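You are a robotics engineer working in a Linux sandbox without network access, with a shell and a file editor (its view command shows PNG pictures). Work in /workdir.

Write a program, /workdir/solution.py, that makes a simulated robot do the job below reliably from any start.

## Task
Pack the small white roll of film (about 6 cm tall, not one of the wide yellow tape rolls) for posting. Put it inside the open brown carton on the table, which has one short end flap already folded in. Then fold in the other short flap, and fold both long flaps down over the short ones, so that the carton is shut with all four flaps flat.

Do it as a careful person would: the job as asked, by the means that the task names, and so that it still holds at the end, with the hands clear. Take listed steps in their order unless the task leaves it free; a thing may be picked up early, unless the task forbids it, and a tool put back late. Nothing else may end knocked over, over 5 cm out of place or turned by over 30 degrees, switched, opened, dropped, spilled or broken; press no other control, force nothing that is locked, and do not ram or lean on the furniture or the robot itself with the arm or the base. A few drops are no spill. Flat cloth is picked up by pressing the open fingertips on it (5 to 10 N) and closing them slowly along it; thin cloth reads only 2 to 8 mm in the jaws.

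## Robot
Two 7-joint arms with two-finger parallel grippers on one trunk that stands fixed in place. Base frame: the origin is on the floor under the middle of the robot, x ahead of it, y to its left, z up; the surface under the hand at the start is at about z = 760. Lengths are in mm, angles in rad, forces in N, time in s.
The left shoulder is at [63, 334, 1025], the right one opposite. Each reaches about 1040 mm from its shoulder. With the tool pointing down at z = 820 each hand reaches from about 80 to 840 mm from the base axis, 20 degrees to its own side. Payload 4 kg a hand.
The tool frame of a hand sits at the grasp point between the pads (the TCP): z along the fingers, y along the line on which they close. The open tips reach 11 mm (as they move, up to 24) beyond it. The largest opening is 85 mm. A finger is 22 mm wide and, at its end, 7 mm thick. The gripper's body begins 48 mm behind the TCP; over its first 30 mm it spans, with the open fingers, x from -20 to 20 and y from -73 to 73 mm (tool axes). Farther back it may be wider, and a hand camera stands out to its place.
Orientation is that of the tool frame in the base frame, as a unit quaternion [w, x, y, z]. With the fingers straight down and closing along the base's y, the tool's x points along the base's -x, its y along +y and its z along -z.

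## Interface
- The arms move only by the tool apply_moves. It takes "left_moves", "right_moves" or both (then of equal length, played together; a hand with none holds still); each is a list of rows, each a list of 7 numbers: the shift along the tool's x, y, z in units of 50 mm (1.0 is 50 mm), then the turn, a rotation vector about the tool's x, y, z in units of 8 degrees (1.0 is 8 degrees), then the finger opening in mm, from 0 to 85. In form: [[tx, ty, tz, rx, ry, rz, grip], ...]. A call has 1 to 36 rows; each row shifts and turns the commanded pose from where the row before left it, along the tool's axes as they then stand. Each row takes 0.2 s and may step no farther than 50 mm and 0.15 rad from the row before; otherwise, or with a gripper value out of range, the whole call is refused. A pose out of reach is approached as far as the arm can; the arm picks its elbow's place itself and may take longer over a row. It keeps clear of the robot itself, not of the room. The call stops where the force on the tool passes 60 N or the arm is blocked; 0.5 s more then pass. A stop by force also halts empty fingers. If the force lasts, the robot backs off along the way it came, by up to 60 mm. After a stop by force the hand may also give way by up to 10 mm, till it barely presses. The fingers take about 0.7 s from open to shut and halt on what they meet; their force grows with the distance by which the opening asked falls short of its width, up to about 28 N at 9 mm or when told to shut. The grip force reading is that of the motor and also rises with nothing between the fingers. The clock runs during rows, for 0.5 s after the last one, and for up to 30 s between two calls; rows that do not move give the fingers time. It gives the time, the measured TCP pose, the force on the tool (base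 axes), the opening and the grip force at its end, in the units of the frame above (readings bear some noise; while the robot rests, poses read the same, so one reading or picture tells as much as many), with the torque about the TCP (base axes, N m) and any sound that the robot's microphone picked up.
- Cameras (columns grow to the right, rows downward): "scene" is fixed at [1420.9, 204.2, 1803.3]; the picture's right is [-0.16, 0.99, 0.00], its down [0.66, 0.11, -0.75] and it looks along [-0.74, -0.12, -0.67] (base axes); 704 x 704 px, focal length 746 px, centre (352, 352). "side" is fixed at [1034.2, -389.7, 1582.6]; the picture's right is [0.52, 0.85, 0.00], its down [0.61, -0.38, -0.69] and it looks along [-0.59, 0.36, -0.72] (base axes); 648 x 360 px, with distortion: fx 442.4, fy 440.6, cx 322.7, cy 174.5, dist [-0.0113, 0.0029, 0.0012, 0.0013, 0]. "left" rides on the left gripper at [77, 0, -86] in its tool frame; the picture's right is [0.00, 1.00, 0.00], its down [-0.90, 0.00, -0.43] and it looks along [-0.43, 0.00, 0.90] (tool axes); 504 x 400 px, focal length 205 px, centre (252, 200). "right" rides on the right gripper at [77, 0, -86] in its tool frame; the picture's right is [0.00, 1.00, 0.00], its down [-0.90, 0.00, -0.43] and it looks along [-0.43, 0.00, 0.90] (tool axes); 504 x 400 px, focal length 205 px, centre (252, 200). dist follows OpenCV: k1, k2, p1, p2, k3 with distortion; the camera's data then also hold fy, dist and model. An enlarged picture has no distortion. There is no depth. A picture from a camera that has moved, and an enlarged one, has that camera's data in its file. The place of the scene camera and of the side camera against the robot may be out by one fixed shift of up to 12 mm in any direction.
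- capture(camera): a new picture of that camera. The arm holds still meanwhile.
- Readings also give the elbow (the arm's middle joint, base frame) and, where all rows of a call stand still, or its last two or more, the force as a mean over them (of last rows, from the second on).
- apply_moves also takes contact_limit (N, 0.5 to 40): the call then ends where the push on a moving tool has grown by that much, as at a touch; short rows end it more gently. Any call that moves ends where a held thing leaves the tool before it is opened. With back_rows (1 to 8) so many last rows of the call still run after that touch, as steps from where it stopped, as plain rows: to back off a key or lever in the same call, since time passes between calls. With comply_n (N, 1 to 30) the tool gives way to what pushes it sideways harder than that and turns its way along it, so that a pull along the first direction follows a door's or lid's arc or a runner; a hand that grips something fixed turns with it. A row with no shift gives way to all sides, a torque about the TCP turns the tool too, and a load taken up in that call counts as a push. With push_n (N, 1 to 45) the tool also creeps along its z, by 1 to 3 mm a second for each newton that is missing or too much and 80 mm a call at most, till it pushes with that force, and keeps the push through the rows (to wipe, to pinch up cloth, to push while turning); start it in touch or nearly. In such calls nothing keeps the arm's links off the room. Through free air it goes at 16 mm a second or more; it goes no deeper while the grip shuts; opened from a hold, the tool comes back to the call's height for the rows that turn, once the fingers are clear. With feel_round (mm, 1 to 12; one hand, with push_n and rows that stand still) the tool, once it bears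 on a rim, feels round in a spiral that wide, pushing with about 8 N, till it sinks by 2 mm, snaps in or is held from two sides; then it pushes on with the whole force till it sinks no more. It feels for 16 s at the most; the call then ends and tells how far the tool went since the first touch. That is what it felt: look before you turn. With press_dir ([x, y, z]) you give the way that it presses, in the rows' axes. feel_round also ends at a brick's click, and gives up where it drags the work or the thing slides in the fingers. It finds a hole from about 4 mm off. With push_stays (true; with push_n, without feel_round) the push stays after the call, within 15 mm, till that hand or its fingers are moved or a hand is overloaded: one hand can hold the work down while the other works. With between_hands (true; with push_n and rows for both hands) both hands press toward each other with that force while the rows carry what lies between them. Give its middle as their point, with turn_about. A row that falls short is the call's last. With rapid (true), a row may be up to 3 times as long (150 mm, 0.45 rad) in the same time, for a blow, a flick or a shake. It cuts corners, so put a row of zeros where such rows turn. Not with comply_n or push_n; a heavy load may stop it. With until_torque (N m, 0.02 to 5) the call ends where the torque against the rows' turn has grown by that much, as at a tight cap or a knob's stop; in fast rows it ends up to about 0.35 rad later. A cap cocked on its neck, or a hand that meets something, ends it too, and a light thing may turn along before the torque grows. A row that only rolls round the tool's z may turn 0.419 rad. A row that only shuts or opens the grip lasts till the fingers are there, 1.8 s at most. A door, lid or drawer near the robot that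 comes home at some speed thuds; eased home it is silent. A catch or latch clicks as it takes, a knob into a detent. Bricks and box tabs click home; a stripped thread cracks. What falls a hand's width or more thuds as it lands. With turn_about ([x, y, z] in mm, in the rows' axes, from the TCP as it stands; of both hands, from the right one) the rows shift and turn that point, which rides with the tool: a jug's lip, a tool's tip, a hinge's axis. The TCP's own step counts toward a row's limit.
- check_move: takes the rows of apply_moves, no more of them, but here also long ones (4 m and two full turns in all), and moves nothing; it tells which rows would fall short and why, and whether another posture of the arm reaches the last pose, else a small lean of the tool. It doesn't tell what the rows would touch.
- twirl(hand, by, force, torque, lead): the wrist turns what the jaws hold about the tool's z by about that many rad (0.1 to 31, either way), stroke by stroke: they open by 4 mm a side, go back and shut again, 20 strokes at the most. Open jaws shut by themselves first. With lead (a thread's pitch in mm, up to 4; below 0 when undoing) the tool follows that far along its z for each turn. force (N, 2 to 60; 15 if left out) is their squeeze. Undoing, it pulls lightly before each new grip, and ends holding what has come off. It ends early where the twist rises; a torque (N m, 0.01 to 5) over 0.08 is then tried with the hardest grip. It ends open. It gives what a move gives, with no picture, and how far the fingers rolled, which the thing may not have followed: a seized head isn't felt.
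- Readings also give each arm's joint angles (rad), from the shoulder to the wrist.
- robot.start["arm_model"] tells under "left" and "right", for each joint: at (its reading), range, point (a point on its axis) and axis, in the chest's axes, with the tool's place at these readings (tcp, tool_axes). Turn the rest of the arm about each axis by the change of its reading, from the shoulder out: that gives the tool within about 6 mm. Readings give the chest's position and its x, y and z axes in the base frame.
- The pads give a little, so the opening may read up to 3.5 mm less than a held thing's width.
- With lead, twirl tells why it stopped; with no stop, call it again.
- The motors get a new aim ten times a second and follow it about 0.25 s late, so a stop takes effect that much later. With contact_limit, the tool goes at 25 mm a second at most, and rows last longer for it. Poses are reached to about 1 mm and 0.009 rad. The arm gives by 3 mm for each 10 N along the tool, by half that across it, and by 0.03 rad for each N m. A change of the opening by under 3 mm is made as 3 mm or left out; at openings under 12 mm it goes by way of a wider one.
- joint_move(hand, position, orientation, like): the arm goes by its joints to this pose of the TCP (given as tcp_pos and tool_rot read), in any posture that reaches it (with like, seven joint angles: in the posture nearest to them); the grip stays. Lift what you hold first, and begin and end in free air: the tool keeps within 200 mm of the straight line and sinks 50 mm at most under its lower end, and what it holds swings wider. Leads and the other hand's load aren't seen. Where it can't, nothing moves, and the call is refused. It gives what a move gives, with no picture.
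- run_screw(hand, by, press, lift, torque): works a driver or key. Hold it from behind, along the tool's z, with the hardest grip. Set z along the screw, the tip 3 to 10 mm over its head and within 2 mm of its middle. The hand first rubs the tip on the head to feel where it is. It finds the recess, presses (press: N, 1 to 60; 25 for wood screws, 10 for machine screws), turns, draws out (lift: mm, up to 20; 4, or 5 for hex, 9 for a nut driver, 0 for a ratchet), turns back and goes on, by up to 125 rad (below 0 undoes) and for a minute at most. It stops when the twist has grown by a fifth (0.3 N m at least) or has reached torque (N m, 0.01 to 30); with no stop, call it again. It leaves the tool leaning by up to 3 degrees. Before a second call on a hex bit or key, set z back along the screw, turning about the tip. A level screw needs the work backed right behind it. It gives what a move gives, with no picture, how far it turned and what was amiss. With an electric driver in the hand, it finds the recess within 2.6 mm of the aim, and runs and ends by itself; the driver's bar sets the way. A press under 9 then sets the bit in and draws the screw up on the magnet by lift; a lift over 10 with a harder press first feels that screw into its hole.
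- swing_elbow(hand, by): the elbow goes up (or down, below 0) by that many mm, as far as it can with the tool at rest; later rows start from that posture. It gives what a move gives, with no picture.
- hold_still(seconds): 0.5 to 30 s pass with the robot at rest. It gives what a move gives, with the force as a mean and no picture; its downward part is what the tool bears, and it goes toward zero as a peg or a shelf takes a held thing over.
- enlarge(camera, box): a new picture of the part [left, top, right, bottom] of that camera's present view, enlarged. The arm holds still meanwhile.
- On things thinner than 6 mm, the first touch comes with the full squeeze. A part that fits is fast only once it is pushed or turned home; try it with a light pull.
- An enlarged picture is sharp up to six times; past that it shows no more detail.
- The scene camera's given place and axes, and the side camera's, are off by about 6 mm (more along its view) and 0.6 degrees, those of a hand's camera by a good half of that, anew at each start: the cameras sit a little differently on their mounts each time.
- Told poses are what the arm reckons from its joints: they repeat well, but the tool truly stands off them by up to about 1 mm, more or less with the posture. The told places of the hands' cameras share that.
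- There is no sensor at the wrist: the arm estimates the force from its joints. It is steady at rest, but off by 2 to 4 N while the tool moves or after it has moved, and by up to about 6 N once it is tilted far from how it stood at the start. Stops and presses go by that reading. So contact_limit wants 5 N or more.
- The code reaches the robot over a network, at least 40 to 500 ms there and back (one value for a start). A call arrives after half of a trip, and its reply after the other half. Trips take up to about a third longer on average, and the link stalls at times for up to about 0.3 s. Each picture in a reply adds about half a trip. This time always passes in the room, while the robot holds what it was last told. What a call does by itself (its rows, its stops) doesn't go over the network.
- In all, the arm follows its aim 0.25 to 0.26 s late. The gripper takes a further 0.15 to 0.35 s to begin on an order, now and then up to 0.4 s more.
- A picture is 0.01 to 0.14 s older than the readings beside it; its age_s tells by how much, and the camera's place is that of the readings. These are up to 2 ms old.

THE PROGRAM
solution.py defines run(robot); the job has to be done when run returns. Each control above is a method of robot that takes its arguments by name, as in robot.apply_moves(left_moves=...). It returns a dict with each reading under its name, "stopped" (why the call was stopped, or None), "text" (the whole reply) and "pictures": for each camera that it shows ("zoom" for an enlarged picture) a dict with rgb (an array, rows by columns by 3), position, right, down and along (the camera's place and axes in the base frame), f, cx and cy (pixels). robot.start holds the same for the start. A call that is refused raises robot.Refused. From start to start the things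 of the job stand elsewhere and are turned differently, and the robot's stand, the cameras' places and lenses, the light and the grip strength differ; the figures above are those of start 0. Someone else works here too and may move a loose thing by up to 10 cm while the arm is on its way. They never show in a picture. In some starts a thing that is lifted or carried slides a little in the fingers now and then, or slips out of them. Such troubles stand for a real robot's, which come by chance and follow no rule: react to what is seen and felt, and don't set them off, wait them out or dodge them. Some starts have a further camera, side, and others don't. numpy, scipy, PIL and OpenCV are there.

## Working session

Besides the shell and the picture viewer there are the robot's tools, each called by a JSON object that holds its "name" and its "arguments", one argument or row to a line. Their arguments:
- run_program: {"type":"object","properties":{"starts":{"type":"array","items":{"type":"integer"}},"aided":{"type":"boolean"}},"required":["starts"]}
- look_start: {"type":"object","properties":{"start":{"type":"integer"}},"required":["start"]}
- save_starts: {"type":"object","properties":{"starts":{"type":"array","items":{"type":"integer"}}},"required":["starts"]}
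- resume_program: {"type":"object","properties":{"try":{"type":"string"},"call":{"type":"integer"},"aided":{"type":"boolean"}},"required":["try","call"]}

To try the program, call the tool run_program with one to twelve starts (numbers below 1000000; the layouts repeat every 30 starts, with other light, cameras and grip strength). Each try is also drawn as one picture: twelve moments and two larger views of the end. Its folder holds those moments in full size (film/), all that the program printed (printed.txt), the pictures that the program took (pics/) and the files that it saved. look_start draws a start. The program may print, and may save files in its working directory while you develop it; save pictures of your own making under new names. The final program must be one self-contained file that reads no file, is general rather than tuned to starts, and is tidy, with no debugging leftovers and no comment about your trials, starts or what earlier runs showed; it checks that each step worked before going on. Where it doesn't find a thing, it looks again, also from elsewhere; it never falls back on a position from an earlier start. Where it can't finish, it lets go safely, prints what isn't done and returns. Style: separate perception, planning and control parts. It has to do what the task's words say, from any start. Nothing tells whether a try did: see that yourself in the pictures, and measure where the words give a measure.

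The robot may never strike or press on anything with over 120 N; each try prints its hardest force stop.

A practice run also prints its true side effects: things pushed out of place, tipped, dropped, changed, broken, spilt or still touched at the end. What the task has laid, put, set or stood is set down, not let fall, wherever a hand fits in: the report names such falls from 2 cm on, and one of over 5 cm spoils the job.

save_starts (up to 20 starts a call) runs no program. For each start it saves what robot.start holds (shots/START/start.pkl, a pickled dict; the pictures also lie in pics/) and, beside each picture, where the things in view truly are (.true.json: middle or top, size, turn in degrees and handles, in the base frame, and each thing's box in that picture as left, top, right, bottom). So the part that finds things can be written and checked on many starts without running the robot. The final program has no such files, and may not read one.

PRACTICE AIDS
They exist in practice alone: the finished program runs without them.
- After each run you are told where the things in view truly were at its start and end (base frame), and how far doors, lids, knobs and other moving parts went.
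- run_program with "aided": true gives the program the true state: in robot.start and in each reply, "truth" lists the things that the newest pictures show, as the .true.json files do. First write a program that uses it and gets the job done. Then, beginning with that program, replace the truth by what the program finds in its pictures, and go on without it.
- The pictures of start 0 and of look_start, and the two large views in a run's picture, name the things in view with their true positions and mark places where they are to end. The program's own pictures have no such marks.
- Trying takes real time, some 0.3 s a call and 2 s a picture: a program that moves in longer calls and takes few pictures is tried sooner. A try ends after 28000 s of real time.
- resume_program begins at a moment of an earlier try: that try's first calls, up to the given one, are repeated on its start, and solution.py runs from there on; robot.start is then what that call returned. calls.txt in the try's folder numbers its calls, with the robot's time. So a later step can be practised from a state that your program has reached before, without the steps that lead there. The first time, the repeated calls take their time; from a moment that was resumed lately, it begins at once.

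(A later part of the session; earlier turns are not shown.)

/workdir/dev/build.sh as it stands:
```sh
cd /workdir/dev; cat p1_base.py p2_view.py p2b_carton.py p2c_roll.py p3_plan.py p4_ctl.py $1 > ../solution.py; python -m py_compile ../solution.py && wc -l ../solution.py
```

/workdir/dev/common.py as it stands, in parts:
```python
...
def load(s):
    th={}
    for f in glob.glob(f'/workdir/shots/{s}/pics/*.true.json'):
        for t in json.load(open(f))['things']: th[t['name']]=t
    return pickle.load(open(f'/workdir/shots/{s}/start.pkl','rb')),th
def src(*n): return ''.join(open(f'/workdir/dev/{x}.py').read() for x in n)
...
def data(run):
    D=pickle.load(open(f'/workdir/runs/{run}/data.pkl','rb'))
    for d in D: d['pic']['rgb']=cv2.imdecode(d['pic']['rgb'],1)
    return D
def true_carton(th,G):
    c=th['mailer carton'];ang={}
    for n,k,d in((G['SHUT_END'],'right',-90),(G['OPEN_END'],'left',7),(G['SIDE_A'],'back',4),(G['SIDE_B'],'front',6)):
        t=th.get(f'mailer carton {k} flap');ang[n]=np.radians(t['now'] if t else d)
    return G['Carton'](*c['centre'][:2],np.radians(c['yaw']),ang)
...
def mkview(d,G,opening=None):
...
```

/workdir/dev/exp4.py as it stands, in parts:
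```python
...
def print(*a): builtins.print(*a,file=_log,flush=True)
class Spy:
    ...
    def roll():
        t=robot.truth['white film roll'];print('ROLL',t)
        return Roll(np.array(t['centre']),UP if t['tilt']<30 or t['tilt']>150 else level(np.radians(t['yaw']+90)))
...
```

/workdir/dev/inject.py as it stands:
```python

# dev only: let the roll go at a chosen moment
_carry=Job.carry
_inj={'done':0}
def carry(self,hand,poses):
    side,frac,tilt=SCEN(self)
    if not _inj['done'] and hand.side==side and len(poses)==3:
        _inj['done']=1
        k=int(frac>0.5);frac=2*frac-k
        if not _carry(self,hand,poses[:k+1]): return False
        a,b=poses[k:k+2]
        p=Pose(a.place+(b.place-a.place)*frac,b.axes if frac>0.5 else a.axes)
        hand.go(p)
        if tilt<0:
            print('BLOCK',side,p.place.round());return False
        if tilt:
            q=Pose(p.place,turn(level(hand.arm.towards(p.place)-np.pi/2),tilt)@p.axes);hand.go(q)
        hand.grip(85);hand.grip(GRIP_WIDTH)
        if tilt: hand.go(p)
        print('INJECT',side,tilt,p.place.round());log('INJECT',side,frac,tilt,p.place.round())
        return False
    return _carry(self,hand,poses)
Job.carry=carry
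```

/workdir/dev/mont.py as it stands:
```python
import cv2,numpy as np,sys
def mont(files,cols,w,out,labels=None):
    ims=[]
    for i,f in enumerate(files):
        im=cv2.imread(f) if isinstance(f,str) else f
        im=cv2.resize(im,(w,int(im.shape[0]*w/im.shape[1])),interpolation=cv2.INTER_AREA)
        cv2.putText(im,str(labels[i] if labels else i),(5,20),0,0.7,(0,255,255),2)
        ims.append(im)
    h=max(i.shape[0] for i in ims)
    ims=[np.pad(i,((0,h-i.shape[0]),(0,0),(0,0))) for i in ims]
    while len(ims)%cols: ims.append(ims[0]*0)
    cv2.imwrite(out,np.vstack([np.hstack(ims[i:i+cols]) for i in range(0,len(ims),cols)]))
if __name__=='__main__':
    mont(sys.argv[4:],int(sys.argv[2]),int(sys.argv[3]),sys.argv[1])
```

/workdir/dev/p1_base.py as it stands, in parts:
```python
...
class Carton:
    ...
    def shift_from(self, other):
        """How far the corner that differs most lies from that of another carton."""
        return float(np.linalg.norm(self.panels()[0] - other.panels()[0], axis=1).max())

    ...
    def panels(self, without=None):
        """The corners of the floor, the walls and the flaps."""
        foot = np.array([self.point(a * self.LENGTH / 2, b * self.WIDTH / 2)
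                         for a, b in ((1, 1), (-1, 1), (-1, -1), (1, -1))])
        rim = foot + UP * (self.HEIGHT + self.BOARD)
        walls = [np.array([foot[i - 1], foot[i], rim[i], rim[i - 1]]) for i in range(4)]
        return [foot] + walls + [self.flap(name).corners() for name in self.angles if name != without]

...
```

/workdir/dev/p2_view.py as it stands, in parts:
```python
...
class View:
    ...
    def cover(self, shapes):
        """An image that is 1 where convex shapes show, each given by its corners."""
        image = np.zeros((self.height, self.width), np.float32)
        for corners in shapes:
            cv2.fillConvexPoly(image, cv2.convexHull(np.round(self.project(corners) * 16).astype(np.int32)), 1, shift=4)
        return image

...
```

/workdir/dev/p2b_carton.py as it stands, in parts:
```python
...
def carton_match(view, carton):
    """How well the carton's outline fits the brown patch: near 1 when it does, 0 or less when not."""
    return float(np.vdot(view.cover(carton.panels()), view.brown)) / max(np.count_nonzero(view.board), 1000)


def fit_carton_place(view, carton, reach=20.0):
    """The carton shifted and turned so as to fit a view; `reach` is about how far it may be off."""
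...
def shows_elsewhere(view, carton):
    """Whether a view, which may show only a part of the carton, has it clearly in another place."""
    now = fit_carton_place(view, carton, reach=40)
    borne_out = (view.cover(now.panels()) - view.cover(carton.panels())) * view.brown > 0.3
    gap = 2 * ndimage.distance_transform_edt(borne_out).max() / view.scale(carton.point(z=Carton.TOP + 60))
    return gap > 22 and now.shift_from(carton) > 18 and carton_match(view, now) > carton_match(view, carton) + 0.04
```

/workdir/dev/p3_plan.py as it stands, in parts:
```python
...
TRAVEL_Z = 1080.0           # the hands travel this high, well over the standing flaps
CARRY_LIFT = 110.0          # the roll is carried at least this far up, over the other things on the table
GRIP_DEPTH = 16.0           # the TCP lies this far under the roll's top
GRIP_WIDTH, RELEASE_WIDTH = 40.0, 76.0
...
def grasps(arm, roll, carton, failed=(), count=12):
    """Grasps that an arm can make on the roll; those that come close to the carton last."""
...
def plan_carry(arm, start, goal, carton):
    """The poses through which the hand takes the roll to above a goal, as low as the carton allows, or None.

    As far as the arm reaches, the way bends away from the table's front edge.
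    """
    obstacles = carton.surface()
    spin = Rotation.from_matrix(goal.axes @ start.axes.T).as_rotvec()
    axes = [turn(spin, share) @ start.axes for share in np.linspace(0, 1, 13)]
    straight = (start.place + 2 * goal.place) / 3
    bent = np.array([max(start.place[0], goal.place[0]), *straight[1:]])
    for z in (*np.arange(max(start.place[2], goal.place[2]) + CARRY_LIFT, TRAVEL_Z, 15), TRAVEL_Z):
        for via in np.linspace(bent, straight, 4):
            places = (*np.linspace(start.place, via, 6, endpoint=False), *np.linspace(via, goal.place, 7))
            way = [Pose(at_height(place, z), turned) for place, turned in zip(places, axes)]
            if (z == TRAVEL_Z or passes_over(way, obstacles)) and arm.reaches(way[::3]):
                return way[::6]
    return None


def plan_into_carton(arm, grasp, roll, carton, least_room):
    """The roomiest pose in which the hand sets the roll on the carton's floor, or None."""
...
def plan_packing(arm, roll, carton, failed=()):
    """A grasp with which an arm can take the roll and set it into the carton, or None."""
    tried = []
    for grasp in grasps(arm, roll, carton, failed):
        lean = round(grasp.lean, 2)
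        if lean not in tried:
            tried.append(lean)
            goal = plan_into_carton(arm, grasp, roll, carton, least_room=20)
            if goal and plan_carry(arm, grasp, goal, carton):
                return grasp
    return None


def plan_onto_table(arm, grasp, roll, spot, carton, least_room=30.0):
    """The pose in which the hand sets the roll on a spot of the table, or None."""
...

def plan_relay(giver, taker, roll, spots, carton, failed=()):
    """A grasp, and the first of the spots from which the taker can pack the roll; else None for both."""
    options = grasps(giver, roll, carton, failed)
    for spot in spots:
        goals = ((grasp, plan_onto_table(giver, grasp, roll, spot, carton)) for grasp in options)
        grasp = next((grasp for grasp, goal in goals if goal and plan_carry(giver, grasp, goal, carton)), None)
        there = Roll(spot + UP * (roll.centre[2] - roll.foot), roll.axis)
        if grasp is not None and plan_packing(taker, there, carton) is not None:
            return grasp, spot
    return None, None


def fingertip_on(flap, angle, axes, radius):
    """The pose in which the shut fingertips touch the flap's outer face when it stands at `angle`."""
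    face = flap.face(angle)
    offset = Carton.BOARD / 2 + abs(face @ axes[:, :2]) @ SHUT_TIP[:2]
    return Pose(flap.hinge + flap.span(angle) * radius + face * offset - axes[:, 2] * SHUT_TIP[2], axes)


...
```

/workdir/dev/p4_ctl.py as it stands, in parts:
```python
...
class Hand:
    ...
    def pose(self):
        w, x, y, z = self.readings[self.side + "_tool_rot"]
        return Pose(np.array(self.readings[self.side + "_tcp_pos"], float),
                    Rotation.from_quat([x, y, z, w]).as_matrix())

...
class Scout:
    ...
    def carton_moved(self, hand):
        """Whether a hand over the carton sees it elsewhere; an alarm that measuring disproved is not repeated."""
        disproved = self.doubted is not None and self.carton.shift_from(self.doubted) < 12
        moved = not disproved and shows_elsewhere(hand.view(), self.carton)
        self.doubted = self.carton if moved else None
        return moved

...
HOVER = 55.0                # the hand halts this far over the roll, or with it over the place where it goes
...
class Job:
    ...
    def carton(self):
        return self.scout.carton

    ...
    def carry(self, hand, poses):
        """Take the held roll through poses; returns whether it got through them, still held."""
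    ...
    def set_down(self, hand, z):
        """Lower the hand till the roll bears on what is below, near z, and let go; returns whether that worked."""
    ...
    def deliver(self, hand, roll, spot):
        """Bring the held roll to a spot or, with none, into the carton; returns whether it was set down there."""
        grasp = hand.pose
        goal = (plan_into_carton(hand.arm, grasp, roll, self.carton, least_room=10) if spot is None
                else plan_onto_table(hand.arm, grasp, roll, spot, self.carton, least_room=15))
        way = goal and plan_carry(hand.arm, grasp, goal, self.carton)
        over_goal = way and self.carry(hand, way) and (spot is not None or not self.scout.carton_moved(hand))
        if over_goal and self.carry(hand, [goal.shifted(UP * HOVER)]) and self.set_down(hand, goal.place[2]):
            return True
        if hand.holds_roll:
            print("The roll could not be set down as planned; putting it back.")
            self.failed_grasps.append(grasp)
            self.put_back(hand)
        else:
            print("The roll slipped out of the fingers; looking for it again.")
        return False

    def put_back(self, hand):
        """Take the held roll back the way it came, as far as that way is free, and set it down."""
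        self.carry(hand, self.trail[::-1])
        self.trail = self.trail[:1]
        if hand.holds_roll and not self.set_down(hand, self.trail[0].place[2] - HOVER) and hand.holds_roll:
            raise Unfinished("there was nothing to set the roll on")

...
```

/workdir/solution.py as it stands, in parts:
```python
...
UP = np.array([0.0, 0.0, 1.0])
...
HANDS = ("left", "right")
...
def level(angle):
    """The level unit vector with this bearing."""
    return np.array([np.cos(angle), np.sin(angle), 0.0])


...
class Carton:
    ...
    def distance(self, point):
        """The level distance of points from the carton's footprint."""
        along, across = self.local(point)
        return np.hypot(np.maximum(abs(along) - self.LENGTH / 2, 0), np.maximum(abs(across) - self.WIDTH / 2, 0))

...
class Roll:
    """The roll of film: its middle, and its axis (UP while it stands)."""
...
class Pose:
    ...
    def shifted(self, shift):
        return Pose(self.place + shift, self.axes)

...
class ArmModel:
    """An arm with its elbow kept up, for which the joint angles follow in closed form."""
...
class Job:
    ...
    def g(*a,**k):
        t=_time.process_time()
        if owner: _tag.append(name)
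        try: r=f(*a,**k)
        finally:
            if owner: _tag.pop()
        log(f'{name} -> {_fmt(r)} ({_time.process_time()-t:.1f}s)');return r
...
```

```bash
cd /workdir; ls runs/026_start0; python - <<'EOF'
import sys;sys.path.insert(0,'dev')
from common import *
G={};exec(src('p1_base','p2_view','p2b_carton','p2c_roll','p3_plan','p4_ctl'),G);globals().update(G)
ims=[]
for run in sorted(os.path.basename(os.path.dirname(f)) for f in glob.glob('/workdir/runs/02[456]*/data.pkl')):
    D=data(run)
    for d in D:
        if d['tag']=='carton_moved' and d['width']>45:
            v=mkview(d,G)
            if v.pose.place[2]<1000:
                C=true_carton(d['truth'],G);now=fit_carton_place(v,C,reach=40)
                print(run,d['n'],v.pose.place.round(),shows_elsewhere(v,C),round(now.shift_from(C)),round(carton_match(v,C),2),round(carton_match(v,now),2))
                im=v.rgb[:,:,::-1].copy()
                for c,col in((C,(0,255,0)),(now,(0,0,255))):
                    cs,_=cv2.findContours(np.uint8(v.cover(c.panels())),cv2.RETR_LIST,cv2.CHAIN_APPROX_NONE);cv2.drawContours(im,cs,-1,col,1)
                ims.append(im)
cv2.imwrite('dev/a.png',np.hstack(ims[:4]))
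EOF
```

```text
calls.txt
data.pkl
film
film.png
log.txt
pics
printed.txt
solution.py
024_start50 93 [ 493. -428.  921.] False 1 1.03 1.04
026_start0 57 [ 455. -260.  922.] True 72 0.82 0.97
026_start95 97 [ 580. -380.  983.] True 20 0.95 1.01
```

View /workdir/dev/a.png

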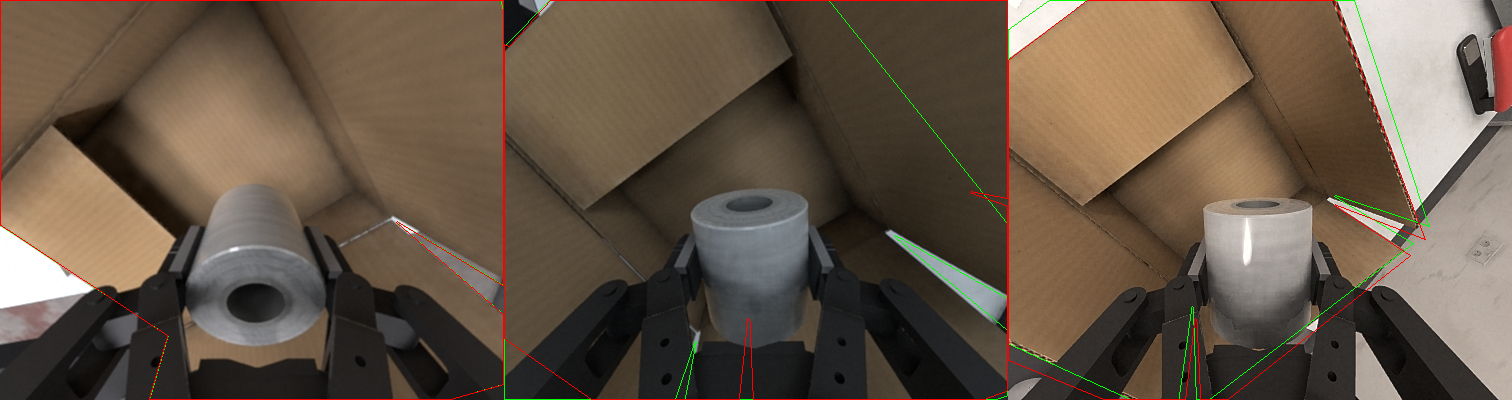

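```bash
cd /workdir/dev; python - <<'EOF'
s=open('p3_plan.py').read()
s=s.replace('''CARRY_LIFT = 110.0          # the roll is carried at least this far up, over the other things on the table
''','''ENTRY_Z = 1040.0            # from this high the roll goes down into the carton, with the flaps in the camera's view
CARRY_LIFT = 110.0          # the roll is carried at least this far up, over the other things on the table
''')
s=s.replace('''    for z in (*np.arange(max(start.place[2], goal.place[2]) + CARRY_LIFT, TRAVEL_Z, 15), TRAVEL_Z):
''','''    lowest = ENTRY_Z if carton.distance(goal.place) == 0 else max(start.place[2], goal.place[2]) + CARRY_LIFT
    for z in (*np.arange(lowest, TRAVEL_Z, 10), TRAVEL_Z):
''')
s=s.replace("goal = plan_into_carton(arm, grasp, roll, carton, least_room=20)","goal = plan_into_carton(arm, grasp, roll, carton, least_room=20 if roll.stands else 13)")
a=s.index('def plan_relay('); b=s.index('def fingertip_on(')
s=s[:a]+'''def plan_relay(giver, taker, roll, spots, carton, failed=()):
    """A grasp, and the first of the spots from which the taker can pack the roll; else None for both."""
    options = grasps(giver, roll, carton, failed)
    for spot in spots:
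        for grasp in options:
            goal = plan_onto_table(giver, grasp, roll, spot, carton)
            if goal and plan_carry(giver, grasp, goal, carton):
                there = Roll(spot + UP * (roll.centre[2] - roll.foot), goal.axes @ grasp.axes.T @ roll.axis)
                if plan_packing(taker, there, carton):
                    return grasp, spot
                break
    return None, None


'''+s[b:]
open('p3_plan.py','w').write(s)
s=open('p4_ctl.py').read()
a=s.index("        over_goal = way and"); b=s.index('    def put_back(')
s=s[:a]+'''        over_goal = way and self.carry(hand, way)
        moved = over_goal and spot is None and self.scout.carton_moved(hand)
        if over_goal and not moved and self.carry(hand, [goal.shifted(UP * HOVER)]):
            if self.set_down(hand, goal.place[2]):
                return True
        if not hand.holds_roll:
            print("The roll slipped out of the fingers; looking for it again.")
            return False
        print("The roll could not be set down as planned; putting it back.")
        if not moved:
            self.failed_grasps.append(grasp)
        self.put_back(hand)
        return False

'''+s[b:]
open('p4_ctl.py','w').write(s)
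EOF
sh build.sh; awk 'length>120' ../solution.py
cat > t24.py <<'EOF'
from t23 import *
from multiprocessing import Pool
def work(s):
    st,th=load(s);arms={h:ArmModel(st['arm_model'][h],st['chest position']) for h in HANDS}
    if 'mailer carton' not in th: return f'{s} no truth'
    C=true_carton(th,G);rng=np.random.default_rng(s);out=[];t=time.process_time()
    n=0
    while n<12:
        p=np.array([rng.uniform(420,800),rng.uniform(-250,100),789.7])
        if C.distance(p)<85: continue
        n+=1
        R=Roll(p,level(rng.uniform(0,np.pi)));g=plan_packing(arms['right'],R,C)
        out.append('--' if g is None else '%2d'%round(np.degrees(g.lean)))
    return f'{s:2d} '+' '.join(out)+f' {time.process_time()-t:.0f}s'
if __name__=='__main__':
    with Pool(2) as p: print('\n'.join(p.map(work,range(30))))
EOF
python t24.py; python t22.py
```

```text
1347 ../solution.py
 0  0 24 16  0 16  8 16 16 16 14  0 16 5s
 1 16  8  0  0 16  0 16  0  8  0 24 16 3s
 2  8  8  0 24 32 24  0 32  0  8 16  8 5s
 3  0  0  0 16  0 32 24  8 24  0  8 16 4s
 4 32  0 24 32 42  8  0 24  0 24 16 -- 5s
 5 24 32  8 14 16 32  0  0  0 24 16 16 3s
 6  0  8  8 -- 16  8  0  0  8 16 32 28 6s
 7 16  0  0  0  0 16 24  0  0 32  0  0 3s
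 8  8 32  0  0  0  0  8  0  0  0  0  0 2s
 9 -- 24 32 32  0 32 32 16  0 --  0  0 5s
10 32  0 24 40  8 16  0 16  0  0  0 21 6s
11  0  0  0  0  8 24 24  0  0 24  0 24 4s
12  0  0  0 28  0  0  0 --  0 24 24  0 5s
13 32 32 --  0 16 32 32 16 16  0  0  0 4s
14 16 24 24  8 16  0 24 24  0 16 32 32 4s
15 24  0  8 -- 16 24 16 24 24  0  0  0 5s
16 32 24 24  0  8 16  0 32 16  0  0  8 4s
17 14  8  0 40  8  0 40 16 16  0  8  0 4s
18  0  0  8  0 --  0  8 16 24  8  8 16 3s
19  8 24  0  8 24  0 16 28  0 24  0 24 3s
20 14  0  0  0  0  0 16  0  0 16  8  0 3s
21 16  0  0  0 32  8 24  8  0  0  8  0 2s
22  0 --  0 14  0 24  0  8 16 24  0  0 4s
23 16  0  0  0  0  0 16  8 21 32 16  0 2s
24  0  0 24 21 24  0  8  0  8  8  0  8 4s
25 --  0  0  0  0 16  0  0  0  0 32 -- 5s
26  0  8  0  0  0 28  0 16  8 16 24 24 6s
27  8  0  0 24 32  0 16 16 16 --  0  0 6s
28 32  0 32 24 21  0  0 16 42 16 32 32 4s
29 28 28 -- -- 24  8 16 -- 16  0 --  0 7s
0 direct left [ 678.  415. 1050.] [ 678.  -27. 1050.] [ 421. -248. 1050.]
1 [778. 315. 917.] [778. 125. 917.] [475.  30. 917.] [ 592. -151. 1050.] [ 592. -241. 1050.] 0.4s
2 [778. 315. 917.] [778.  65. 917.] [700. -60. 917.] [ 700. -199. 1050.] [ 540. -269. 1050.] 2.0s
3 [778. 415. 917.] [778. 112. 917.] [600. -40. 917.] [ 614. -272. 1050.] [ 614. -389. 1050.] 1.1s
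4 [778. 315. 917.] [778.  45. 917.] [670. -90. 917.] [ 582. -207. 1040.] [ 472. -265. 1040.] 2.3s
5 [828. 265. 917.] [828.  75. 917.] [510. -20. 917.] [ 569. -254. 1050.] [ 569. -371. 1050.] 1.0s
6 [828. 215. 917.] [760.  28. 917.] [520. -65. 917.] [ 598. -279. 1050.] [ 598. -386. 1050.] 1.0s
7 [878. 215. 917.] [811.  28. 917.] [575. -65. 917.] [ 646. -341. 1040.] [ 646. -479. 1040.] 0.6s
8 [828. 315. 917.] [828.  48. 917.] [550. -85. 917.] [ 550. -343. 1050.] [ 543. -472. 1050.] 0.4s
9 [778. 315. 917.] [778. 122. 917.] [475.  25. 917.] [ 573. -189. 1050.] [ 573. -296. 1050.] 1.1s
10 [828. 215. 917.] [761.  28. 917.] [525. -65. 917.] [ 525. -223. 1040.] [ 506. -302. 1040.] 1.2s
11 [828. 265. 917.] [788.  -8. 917.] [ 650. -145.  917.] [ 650. -418. 1050.] [ 512. -555. 1050.] 0.9s
12 [846. 243. 917.] [800. -19. 917.] [ 640. -150.  917.] [ 609. -337. 1040.] [ 571. -431. 1040.] 0.7s
13 [678. 415. 917.] [678. 128. 917.] [530. -15. 917.] [ 530. -245. 1050.] [ 479. -360. 1050.] 0.7s
14 [828. 265. 917.] [787. -12. 917.] [ 645. -150.  917.] [ 645. -403. 1050.] [ 510. -529. 1050.] 0.6s
15 [778. 215. 917.] [710.  18. 917.] [470. -80. 917.] [ 500. -417. 1050.] [ 500. -585. 1050.] 1.0s
16 [688. 394. 917.] [688. 111. 917.] [565. -30. 917.] [ 565. -200. 1040.] [ 530. -285. 1040.] 1.0s
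17 [678. 415. 917.] [678. 102. 917.] [585. -55. 917.] [ 585. -220. 1040.] [ 545. -302. 1040.] 0.9s
18 [778. 215. 917.] [711.  18. 917.] [475. -80. 917.] [ 507. -301. 1050.] [ 507. -412. 1050.] 0.9s
19 [828. 365. 917.] [828. 175. 917.] [515.  80. 917.] [ 515. -154. 1050.] [ 489. -272. 1050.] 0.6s
20 [778. 215. 917.] [712.  15. 917.] [480. -85. 917.] [ 490. -311. 1040.] [ 490. -424. 1040.] 1.6s
21 [828. 315. 917.] [785.  25. 917.] [ 635. -120.  917.] [ 635. -335. 1050.] [ 515. -443. 1050.] 0.4s
22 [805. 257. 917.] [729.  76. 917.] [465. -15. 917.] [ 479. -190. 1040.] [ 479. -277. 1040.] 1.1s
23 [828. 315. 917.] [785.  28. 917.] [ 635. -115.  917.] [ 674. -314. 1050.] [ 674. -414. 1050.] 0.4s
24 [878. 265. 917.] [878.  72. 917.] [570. -25. 917.] [ 623. -325. 1050.] [ 623. -474. 1050.] 0.4s
25 [778. 315. 917.] [778. 122. 917.] [475.  25. 917.] [ 627. -144. 1040.] [ 627. -229. 1040.] 0.8s
26 [828. 265. 917.] [828.  72. 917.] [520. -25. 917.] [ 601. -262. 1050.] [ 601. -380. 1050.] 1.0s
27 [848. 246. 917.] [848. -18. 917.] [ 660. -150.  917.] [ 660. -383. 1050.] [ 593. -500. 1050.] 1.0s
28 [778. 315. 917.] [778.  48. 917.] [500. -85. 917.] [ 634. -246. 1050.] [ 634. -327. 1050.] 0.9s
29 [728. 365. 917.] [728. 105. 917.] [500. -25. 917.] [ 546. -177. 1050.] [ 546. -253. 1050.] 1.9s
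```

```bash
cd /workdir/dev; cat > scen4.py <<'EOF'
def SCEN(job):
    k=int(job.robot.start['pictures']['scene']['rgb'].sum())
    r=np.random.default_rng(k)
    u=r.random()
    if abs(job.carton.x-407)<15 and abs(job.carton.y+222)<15: return 'left',0.9,0.75
    if abs(job.carton.x-516)<15 and abs(job.carton.y+255)<15: return 'right',0.0415,0.75
    return 'right',r.uniform(0.8,1.0),0.0
EOF
sh build.sh "spy.py inject.py scen4.py"
```

```text
1426 ../solution.py
```

{"name": "run_program", "arguments": {
  "starts": [0,29,3,8,11,20,25,28],
  "aided": true
}}

```text
start 0: the program ran to its end; ended at 534 s after 233 calls; force stops 0; side effects: mailer carton was pushed out of place; picture: runs/027_start0/film.png
truly, at the start (base frame, mm): white film roll middle [678.0, 415.0, 792.0], turned -90.0 degrees; mailer carton middle [407.0, -222.0, 796.0], turned 118.0 degrees; mailer carton left flap middle [483.0, -362.0, 893.0], turned to 7.0 degrees (shut -90.0, open 60.0); mailer carton front flap middle [520.0, -161.0, 897.0], turned to 6.0 degrees (shut -90.0, open 60.0); mailer carton back flap middle [296.0, -282.0, 898.0], turned to 4.0 degrees (shut -90.0, open 60.0); mailer carton right flap middle [364.0, -142.0, 832.0], turned to -90.0 degrees (shut -90.0, open 60.0); shipping label middle [505.0, 115.0, 761.0], its own corners [[464.0, 52.0, 761.0], [540.0, 48.0, 761.0], [546.0, 178.0, 761.0], [470.0, 182.0, 761.0]], 100% lying open; dispatch pad middle [370.0, 130.0, 764.0], turned -94.0 degrees
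truly, at the end (base frame, mm): white film roll middle [641.0, -194.0, 795.0], turned -33.0 degrees; mailer carton middle [700.0, -133.0, 796.0], turned 97.0 degrees; mailer carton left flap middle [712.0, -223.0, 832.0], turned to -90.0 degrees (shut -90.0, open 60.0); mailer carton front flap middle [847.0, -114.0, 892.0], turned to 25.3 degrees (shut -90.0, open 60.0); mailer carton back flap middle [639.0, -141.0, 837.0], turned to -90.0 degrees (shut -90.0, open 60.0); yellow parcel tape middle [336.0, 434.0, 784.0], turned -90.0 degrees; white ballpoint pen middle [382.0, 491.0, 766.0], turned -93.0 degrees; black divider board middle [472.0, 397.0, 835.0], turned -111.0 degrees
truly, parts that move: mailer carton left flap turns from -90 (shut) to 60 (open) degrees: 7 at the start, -90 to 7.1 on the way, -90 at the end; mailer carton front flap turns from -90 (shut) to 60 (open) degrees: 6 at the start, 6 to 25.3 on the way, 25.3 at the end; mailer carton back flap turns from -90 (shut) to 60 (open) degrees: 4 at the start, -90 to 4 on the way, -90 at the end; mailer carton right flap turns from -90 (shut) to 60 (open) degrees: -90 at the start, -90 to -72.7 on the way, -90 at the end; stapler arm turns from 0 (shut) to 9 (open) degrees: -0 at the start, -0 to -0 on the way, -0 at the end; parcel scale tare button slides from 0 (shut) to 2 (open) mm: -0 at the start, -0 to -0 on the way, -0 at the end
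INJECT left 0.75 [ 474. -205. 1050.]
The roll slipped out of the fingers; looking for it again.
The roll could not be set down as planned; putting it back.
Stopped: no hand can reach the second long flap. Not done: fold the second long flap.

start 29: the program ran to its end; ended at 369 s after 153 calls; force stops 0; side effects: none; picture: runs/027_start29/film.png
truly, at the start (base frame, mm): white film roll middle [728.0, 365.0, 792.0], turned -90.0 degrees; mailer carton middle [516.0, -258.0, 796.0], turned -170.0 degrees; mailer carton left flap middle [673.0, -229.0, 893.0], turned to 7.0 degrees (shut -90.0, open 60.0); mailer carton front flap middle [493.0, -132.0, 897.0], turned to 6.0 degrees (shut -90.0, open 60.0); mailer carton back flap middle [539.0, -382.0, 898.0], turned to 4.0 degrees (shut -90.0, open 60.0); mailer carton right flap middle [426.0, -274.0, 832.0], turned to -90.0 degrees (shut -90.0, open 60.0); shipping label middle [555.0, 65.0, 761.0], its own corners [[514.0, 2.0, 761.0], [590.0, -2.0, 761.0], [596.0, 128.0, 761.0], [520.0, 132.0, 761.0]], 100% lying open; dispatch pad middle [420.0, 80.0, 764.0], turned -94.0 degrees; mat grip pack middle [513.0, 251.0, 776.0], turned -93.0 degrees; black divider board middle [522.0, 347.0, 835.0], turned -111.0 degrees; mat grip pack middle [511.0, 296.0, 776.0], turned -93.0 degrees; mat grip pack middle [519.0, 295.0, 768.0], turned -93.0 degrees; black grip box middle [547.0, 317.0, 797.0], turned -93.0 degrees; orange crayon marker middle [609.0, 306.0, 774.0], turned 177.0 degrees; amber parcel tape middle [368.0, 279.0, 782.0], turned -90.0 degrees; mat grip pack middle [521.0, 340.0, 776.0], turned -93.0 degrees
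truly, at the end (base frame, mm): white film roll middle [543.0, -247.0, 794.0], turned 101.0 degrees; mailer carton middle [516.0, -258.0, 796.0], turned -170.0 degrees; mailer carton left flap middle [606.0, -242.0, 832.0], turned to -90.0 degrees (shut -90.0, open 60.0); mailer carton front flap middle [505.0, -197.0, 837.0], turned to -90.0 degrees (shut -90.0, open 60.0); mailer carton back flap middle [527.0, -318.0, 837.0], turned to -90.0 degrees (shut -90.0, open 60.0)
truly, parts that move: mailer carton left flap turns from -90 (shut) to 60 (open) degrees: 7 at the start, -90 to 7 on the way, -90 at the end; mailer carton front flap turns from -90 (shut) to 60 (open) degrees: 6 at the start, -90 to 6.1 on the way, -90 at the end; mailer carton back flap turns from -90 (shut) to 60 (open) degrees: 4 at the start, -90 to 4 on the way, -90 at the end; mailer carton right flap turns from -90 (shut) to 60 (open) degrees: -90 at the start, -90 to -90 on the way, -90 at the end; stapler arm turns from 0 (shut) to 9 (open) degrees: -0 at the start, -0 to -0 on the way, -0 at the end; parcel scale tare button slides from 0 (shut) to 2 (open) mm: -0 at the start, -0 to -0 on the way, -0 at the end
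INJECT right 0.75 [ 524.   -8. 1050.]
The roll slipped out of the fingers; looking for it again.
The roll is packed and the carton is shut.

start 3: the program ran to its end; ended at 336 s after 153 calls; force stops 0; side effects: film roll was dropped, not set down; picture: runs/027_start3/film.png
truly, at the start (base frame, mm): white film roll middle [778.0, 415.0, 792.0], turned -90.0 degrees; mailer carton middle [575.0, -383.0, 796.0], turned 132.0 degrees; mailer carton left flap middle [682.0, -501.0, 893.0], turned to 7.0 degrees (shut -90.0, open 60.0); mailer carton front flap middle [670.0, -297.0, 897.0], turned to 6.0 degrees (shut -90.0, open 60.0); mailer carton back flap middle [482.0, -468.0, 898.0], turned to 4.0 degrees (shut -90.0, open 60.0); black divider board middle [572.0, 397.0, 835.0], turned -112.0 degrees; yellow parcel tape middle [436.0, 434.0, 784.0], turned -90.0 degrees; mat grip pack middle [570.0, 434.0, 776.0], turned -93.0 degrees; white ballpoint pen middle [483.0, 491.0, 766.0], turned -93.0 degrees; black grip box middle [597.0, 367.0, 797.0], turned -93.0 degrees; mat grip pack middle [561.0, 346.0, 776.0], turned -93.0 degrees; mat grip pack middle [569.0, 345.0, 768.0], turned -93.0 degrees; white ballpoint pen middle [633.0, 472.0, 766.0], turned -91.0 degrees; amber parcel tape middle [418.0, 329.0, 782.0], turned -90.0 degrees; mat grip pack middle [563.0, 301.0, 776.0], turned -93.0 degrees; mailer carton right flap middle [514.0, -316.0, 832.0], turned to -90.0 degrees (shut -90.0, open 60.0)
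truly, at the end (base frame, mm): white film roll middle [601.0, -407.0, 797.0], turned 169.0 degrees; mailer carton middle [575.0, -383.0, 796.0], turned 132.0 degrees; mailer carton left flap middle [636.0, -450.0, 832.0], turned to -90.0 degrees (shut -90.0, open 60.0); mailer carton front flap middle [621.0, -342.0, 837.0], turned to -90.0 degrees (shut -90.0, open 60.0); mailer carton back flap middle [530.0, -424.0, 837.0], turned to -90.0 degrees (shut -90.0, open 60.0)
truly, parts that move: mailer carton left flap turns from -90 (shut) to 60 (open) degrees: 7 at the start, -90 to 7 on the way, -90 at the end; mailer carton front flap turns from -90 (shut) to 60 (open) degrees: 6 at the start, -90 to 6.1 on the way, -90 at the end; mailer carton back flap turns from -90 (shut) to 60 (open) degrees: 4 at the start, -90 to 4 on the way, -90 at the end; mailer carton right flap turns from -90 (shut) to 60 (open) degrees: -90 at the start, -90 to -90 on the way, -90 at the end; stapler arm turns from 0 (shut) to 9 (open) degrees: -0 at the start, -0 to -0 on the way, -0 at the end; parcel scale tare button slides from 0 (shut) to 2 (open) mm: -0 at the start, -0 to -0 on the way, -0 at the end
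INJECT right 0.0 [ 585. -422. 1050.]
The roll slipped out of the fingers; looking for it again.
The roll is packed and the carton is shut.

start 8: the program ran to its end; ended at 449 s after 169 calls; force stops 0; side effects: none; picture: runs/027_start8/film.png
truly, at the start (base frame, mm): white film roll middle [828.0, 315.0, 792.0], turned -90.0 degrees; mailer carton middle [595.0, -491.0, 796.0], turned -20.0 degrees; mailer carton left flap middle [445.0, -436.0, 893.0], turned to 7.0 degrees (shut -90.0, open 60.0); mailer carton front flap middle [550.0, -611.0, 897.0], turned to 6.0 degrees (shut -90.0, open 60.0); mailer carton back flap middle [639.0, -373.0, 898.0], turned to 4.0 degrees (shut -90.0, open 60.0); dispatch pad middle [520.0, 30.0, 764.0], turned -94.0 degrees; mailer carton right flap middle [680.0, -523.0, 832.0], turned to -90.0 degrees (shut -90.0, open 60.0); shipping label middle [655.0, 15.0, 761.0], its own corners [[614.0, -48.0, 761.0], [690.0, -52.0, 761.0], [696.0, 78.0, 761.0], [620.0, 82.0, 761.0]], 100% lying open
truly, at the end (base frame, mm): white film roll middle [555.0, -508.0, 797.0], turned -79.0 degrees; mailer carton middle [595.0, -491.0, 796.0], turned -20.0 degrees; mailer carton left flap middle [510.0, -459.0, 832.0], turned to -90.0 degrees (shut -90.0, open 60.0); mailer carton front flap middle [574.0, -549.0, 837.0], turned to -90.0 degrees (shut -90.0, open 60.0); mailer carton back flap middle [617.0, -434.0, 837.0], turned to -90.0 degrees (shut -90.0, open 60.0)
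truly, parts that move: mailer carton left flap turns from -90 (shut) to 60 (open) degrees: 7 at the start, -90 to 7 on the way, -90 at the end; mailer carton front flap turns from -90 (shut) to 60 (open) degrees: 6 at the start, -90 to 6.1 on the way, -90 at the end; mailer carton back flap turns from -90 (shut) to 60 (open) degrees: 4 at the start, -90 to 4.1 on the way, -90 at the end; mailer carton right flap turns from -90 (shut) to 60 (open) degrees: -90 at the start, -90 to -90 on the way, -90 at the end; stapler arm turns from 0 (shut) to 9 (open) degrees: -0 at the start, -0 to -0 on the way, -0 at the end
INJECT right 0.0 [ 561. -424. 1050.]
The roll slipped out of the fingers; looking for it again.
The roll was not gripped where it had been seen; looking for it again.
The roll is packed and the carton is shut.

start 11: the program ran to its end; ended at 439 s after 210 calls; force stops 0; side effects: none; picture: runs/027_start11/film.png
truly, at the start (base frame, mm): white film roll middle [828.0, 265.0, 792.0], turned -90.0 degrees; mailer carton middle [508.0, -500.0, 796.0], turned 94.0 degrees; mailer carton left flap middle [519.0, -659.0, 893.0], turned to 7.0 degrees (shut -90.0, open 60.0); mailer carton front flap middle [636.0, -491.0, 897.0], turned to 6.0 degrees (shut -90.0, open 60.0); mailer carton back flap middle [382.0, -508.0, 898.0], turned to 4.0 degrees (shut -90.0, open 60.0); mailer carton right flap middle [502.0, -409.0, 832.0], turned to -90.0 degrees (shut -90.0, open 60.0); dispatch pad middle [520.0, -20.0, 764.0], turned -94.0 degrees; amber parcel tape middle [468.0, 179.0, 782.0], turned -90.0 degrees; shipping label middle [655.0, -35.0, 761.0], its own corners [[614.0, -98.0, 761.0], [690.0, -102.0, 761.0],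 [696.0, 28.0, 761.0], [620.0, 32.0, 761.0]], 100% lying open
truly, at the end (base frame, mm): white film roll middle [489.0, -561.0, 795.0], turned 152.0 degrees; mailer carton middle [508.0, -500.0, 796.0], turned 94.0 degrees; mailer carton left flap middle [514.0, -591.0, 832.0], turned to -90.0 degrees (shut -90.0, open 60.0); mailer carton front flap middle [570.0, -496.0, 837.0], turned to -90.0 degrees (shut -90.0, open 60.0); mailer carton back flap middle [447.0, -504.0, 837.0], turned to -90.0 degrees (shut -90.0, open 60.0)
truly, parts that move: mailer carton left flap turns from -90 (shut) to 60 (open) degrees: 7 at the start, -90 to 7 on the way, -90 at the end; mailer carton front flap turns from -90 (shut) to 60 (open) degrees: 6 at the start, -90 to 6.1 on the way, -90 at the end; mailer carton back flap turns from -90 (shut) to 60 (open) degrees: 4 at the start, -90 to 4 on the way, -90 at the end; mailer carton right flap turns from -90 (shut) to 60 (open) degrees: -90 at the start, -90 to -90 on the way, -90 at the end
The roll slipped out of the fingers; looking for it again.
The roll slipped out of the fingers; looking for it again.
The roll slipped out of the fingers; looking for it again.
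The roll is packed and the carton is shut.

start 20: the program ran to its end; ended at 375 s after 153 calls; force stops 0; side effects: film roll was dropped, not set down; picture: runs/027_start20/film.png
truly, at the start (base frame, mm): white film roll middle [778.0, 215.0, 792.0], turned -90.0 degrees; mailer carton middle [490.0, -364.0, 796.0], turned 114.0 degrees; mailer carton left flap middle [554.0, -510.0, 893.0], turned to 7.0 degrees (shut -90.0, open 60.0); mailer carton front flap middle [608.0, -312.0, 897.0], turned to 6.0 degrees (shut -90.0, open 60.0); mailer carton back flap middle [374.0, -415.0, 898.0], turned to 4.0 degrees (shut -90.0, open 60.0); mailer carton right flap middle [453.0, -281.0, 832.0], turned to -90.0 degrees (shut -90.0, open 60.0); dispatch pad middle [470.0, -70.0, 764.0], turned -94.0 degrees; black divider board middle [572.0, 197.0, 835.0], turned -111.0 degrees; amber parcel tape middle [418.0, 129.0, 782.0], turned -90.0 degrees; mat grip pack middle [563.0, 101.0, 776.0], turned -93.0 degrees; mat grip pack middle [561.0, 146.0, 776.0], turned -93.0 degrees; shipping label middle [605.0, -85.0, 761.0], its own corners [[564.0, -148.0, 761.0], [640.0, -152.0, 761.0], [646.0, -22.0, 761.0], [570.0, -18.0, 761.0]], 100% lying open; mat grip pack middle [569.0, 145.0, 768.0], turned -93.0 degrees; black grip box middle [597.0, 167.0, 797.0], turned -93.0 degrees; mat grip pack middle [571.0, 190.0, 776.0], turned -93.0 degrees; yellow parcel tape middle [436.0, 234.0, 784.0], turned -90.0 degrees
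truly, at the end (base frame, mm): white film roll middle [483.0, -431.0, 797.0], turned -167.0 degrees; mailer carton middle [490.0, -364.0, 796.0], turned 114.0 degrees; mailer carton left flap middle [527.0, -447.0, 832.0], turned to -90.0 degrees (shut -90.0, open 60.0); mailer carton front flap middle [546.0, -339.0, 837.0], turned to -90.0 degrees (shut -90.0, open 60.0); mailer carton back flap middle [434.0, -389.0, 837.0], turned to -90.0 degrees (shut -90.0, open 60.0)
truly, parts that move: mailer carton left flap turns from -90 (shut) to 60 (open) degrees: 7 at the start, -90 to 7 on the way, -90 at the end; mailer carton front flap turns from -90 (shut) to 60 (open) degrees: 6 at the start, -90 to 6.1 on the way, -90 at the end; mailer carton back flap turns from -90 (shut) to 60 (open) degrees: 4 at the start, -90 to 4.1 on the way, -90 at the end; mailer carton right flap turns from -90 (shut) to 60 (open) degrees: -90 at the start, -90 to -90 on the way, -90 at the end
INJECT right 0.0 [ 486. -419. 1040.]
The roll slipped out of the fingers; looking for it again.
The roll is packed and the carton is shut.

start 25: the program ran to its end; ended at 509 s after 223 calls; force stops 0; side effects: none; picture: runs/027_start25/film.png
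truly, at the start (base frame, mm): white film roll middle [778.0, 315.0, 792.0], turned -90.0 degrees; mailer carton middle [650.0, -279.0, 796.0], turned -65.0 degrees; mailer carton left flap middle [584.0, -134.0, 893.0], turned to 7.0 degrees (shut -90.0, open 60.0); mailer carton front flap middle [533.0, -333.0, 897.0], turned to 6.0 degrees (shut -90.0, open 60.0); mailer carton back flap middle [765.0, -227.0, 898.0], turned to 4.0 degrees (shut -90.0, open 60.0); dispatch pad middle [470.0, 30.0, 764.0], turned -94.0 degrees; shipping label middle [605.0, 15.0, 761.0], its own corners [[564.0, -48.0, 761.0], [640.0, -52.0, 761.0], [646.0, 78.0, 761.0], [570.0, 82.0, 761.0]], 100% lying open; mat grip pack middle [563.0, 201.0, 776.0], turned -93.0 degrees; black divider board middle [572.0, 297.0, 835.0], turned -112.0 degrees; mat grip pack middle [559.0, 201.0, 768.0], turned -93.0 degrees; mat grip pack middle [561.0, 246.0, 776.0], turned -93.0 degrees; amber parcel tape middle [418.0, 229.0, 782.0], turned -90.0 degrees; mat grip pack middle [569.0, 245.0, 768.0], turned -93.0 degrees; black grip box middle [597.0, 267.0, 797.0], turned -93.0 degrees; orange crayon marker middle [659.0, 256.0, 774.0], turned 177.0 degrees; mat grip pack middle [571.0, 290.0, 776.0], turned -93.0 degrees
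truly, at the end (base frame, mm): white film roll middle [624.0, -227.0, 797.0], turned 141.0 degrees; mailer carton middle [650.0, -279.0, 796.0], turned -65.0 degrees; mailer carton left flap middle [612.0, -196.0, 832.0], turned to -90.0 degrees (shut -90.0, open 60.0); mailer carton front flap middle [594.0, -305.0, 837.0], turned to -90.0 degrees (shut -90.0, open 60.0); mailer carton back flap middle [706.0, -254.0, 837.0], turned to -90.0 degrees (shut -90.0, open 60.0)
truly, parts that move: mailer carton left flap turns from -90 (shut) to 60 (open) degrees: 7 at the start, -90 to 7 on the way, -90 at the end; mailer carton front flap turns from -90 (shut) to 60 (open) degrees: 6 at the start, -90 to 6.1 on the way, -90 at the end; mailer carton back flap turns from -90 (shut) to 60 (open) degrees: 4 at the start, -90 to 4 on the way, -90 at the end; mailer carton right flap turns from -90 (shut) to 60 (open) degrees: -90 at the start, -90 to -90 on the way, -90 at the end; stapler arm turns from 0 (shut) to 9 (open) degrees: -0 at the start, -0 to -0 on the way, -0 at the end
The roll slipped out of the fingers; looking for it again.
The roll was not gripped where it had been seen; looking for it again.
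The roll slipped out of the fingers; looking for it again.
The roll slipped out of the fingers; looking for it again.
The roll is packed and the carton is shut.

start 28: the program ran to its end; ended at 349 s after 154 calls; force stops 0; side effects: film roll was dropped, not set down; picture: runs/027_start28/film.png
truly, at the start (base frame, mm): white film roll middle [778.0, 315.0, 792.0], turned -90.0 degrees; mailer carton middle [635.0, -366.0, 796.0], turned -128.0 degrees; mailer carton left flap middle [733.0, -240.0, 893.0], turned to 7.0 degrees (shut -90.0, open 60.0); mailer carton front flap middle [534.0, -287.0, 897.0], turned to 6.0 degrees (shut -90.0, open 60.0); mailer carton back flap middle [734.0, -444.0, 898.0], turned to 4.0 degrees (shut -90.0, open 60.0); mailer carton right flap middle [579.0, -438.0, 832.0], turned to -90.0 degrees (shut -90.0, open 60.0); black divider board middle [572.0, 297.0, 835.0], turned -111.0 degrees; white ballpoint pen middle [482.0, 391.0, 766.0], turned -93.0 degrees; yellow parcel tape middle [436.0, 334.0, 784.0], turned -90.0 degrees; mat grip pack middle [569.0, 335.0, 776.0], turned -93.0 degrees; white ballpoint pen middle [632.0, 373.0, 766.0], turned -91.0 degrees; mat grip pack middle [571.0, 290.0, 776.0], turned -93.0 degrees; black grip box middle [597.0, 267.0, 797.0], turned -93.0 degrees; mat grip pack middle [561.0, 246.0, 776.0], turned -93.0 degrees; mat grip pack middle [569.0, 245.0, 768.0], turned -93.0 degrees; grey doormat middle [668.0, 707.0, 775.0], its own corners [[284.0, 1001.0, 730.0], [280.0, 483.0, 731.0], [1063.0, 426.0, 778.0], [1079.0, 911.0, 778.0]], 100% lying open
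truly, at the end (base frame, mm): white film roll middle [653.0, -335.0, 797.0], turned -82.0 degrees; mailer carton middle [635.0, -366.0, 796.0], turned -128.0 degrees; mailer carton left flap middle [691.0, -294.0, 832.0], turned to -90.0 degrees (shut -90.0, open 60.0); mailer carton front flap middle [587.0, -328.0, 837.0], turned to -90.0 degrees (shut -90.0, open 60.0); mailer carton back flap middle [684.0, -404.0, 837.0], turned to -90.0 degrees (shut -90.0, open 60.0)
truly, parts that move: mailer carton left flap turns from -90 (shut) to 60 (open) degrees: 7 at the start, -90 to 7 on the way, -90 at the end; mailer carton front flap turns from -90 (shut) to 60 (open) degrees: 6 at the start, -90 to 6.1 on the way, -90 at the end; mailer carton back flap turns from -90 (shut) to 60 (open) degrees: 4 at the start, -90 to 4 on the way, -90 at the end; mailer carton right flap turns from -90 (shut) to 60 (open) degrees: -90 at the start, -90 to -90 on the way, -90 at the end; stapler arm turns from 0 (shut) to 9 (open) degrees: -0 at the start, -0 to -0 on the way, -0 at the end; parcel scale tare button slides from 0 (shut) to 2 (open) mm: -0 at the start, -0 to -0 on the way, -0 at the end
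INJECT right 0.0 [ 649. -316. 1050.]
The roll slipped out of the fingers; looking for it again.
The roll is packed and the carton is shut.
```

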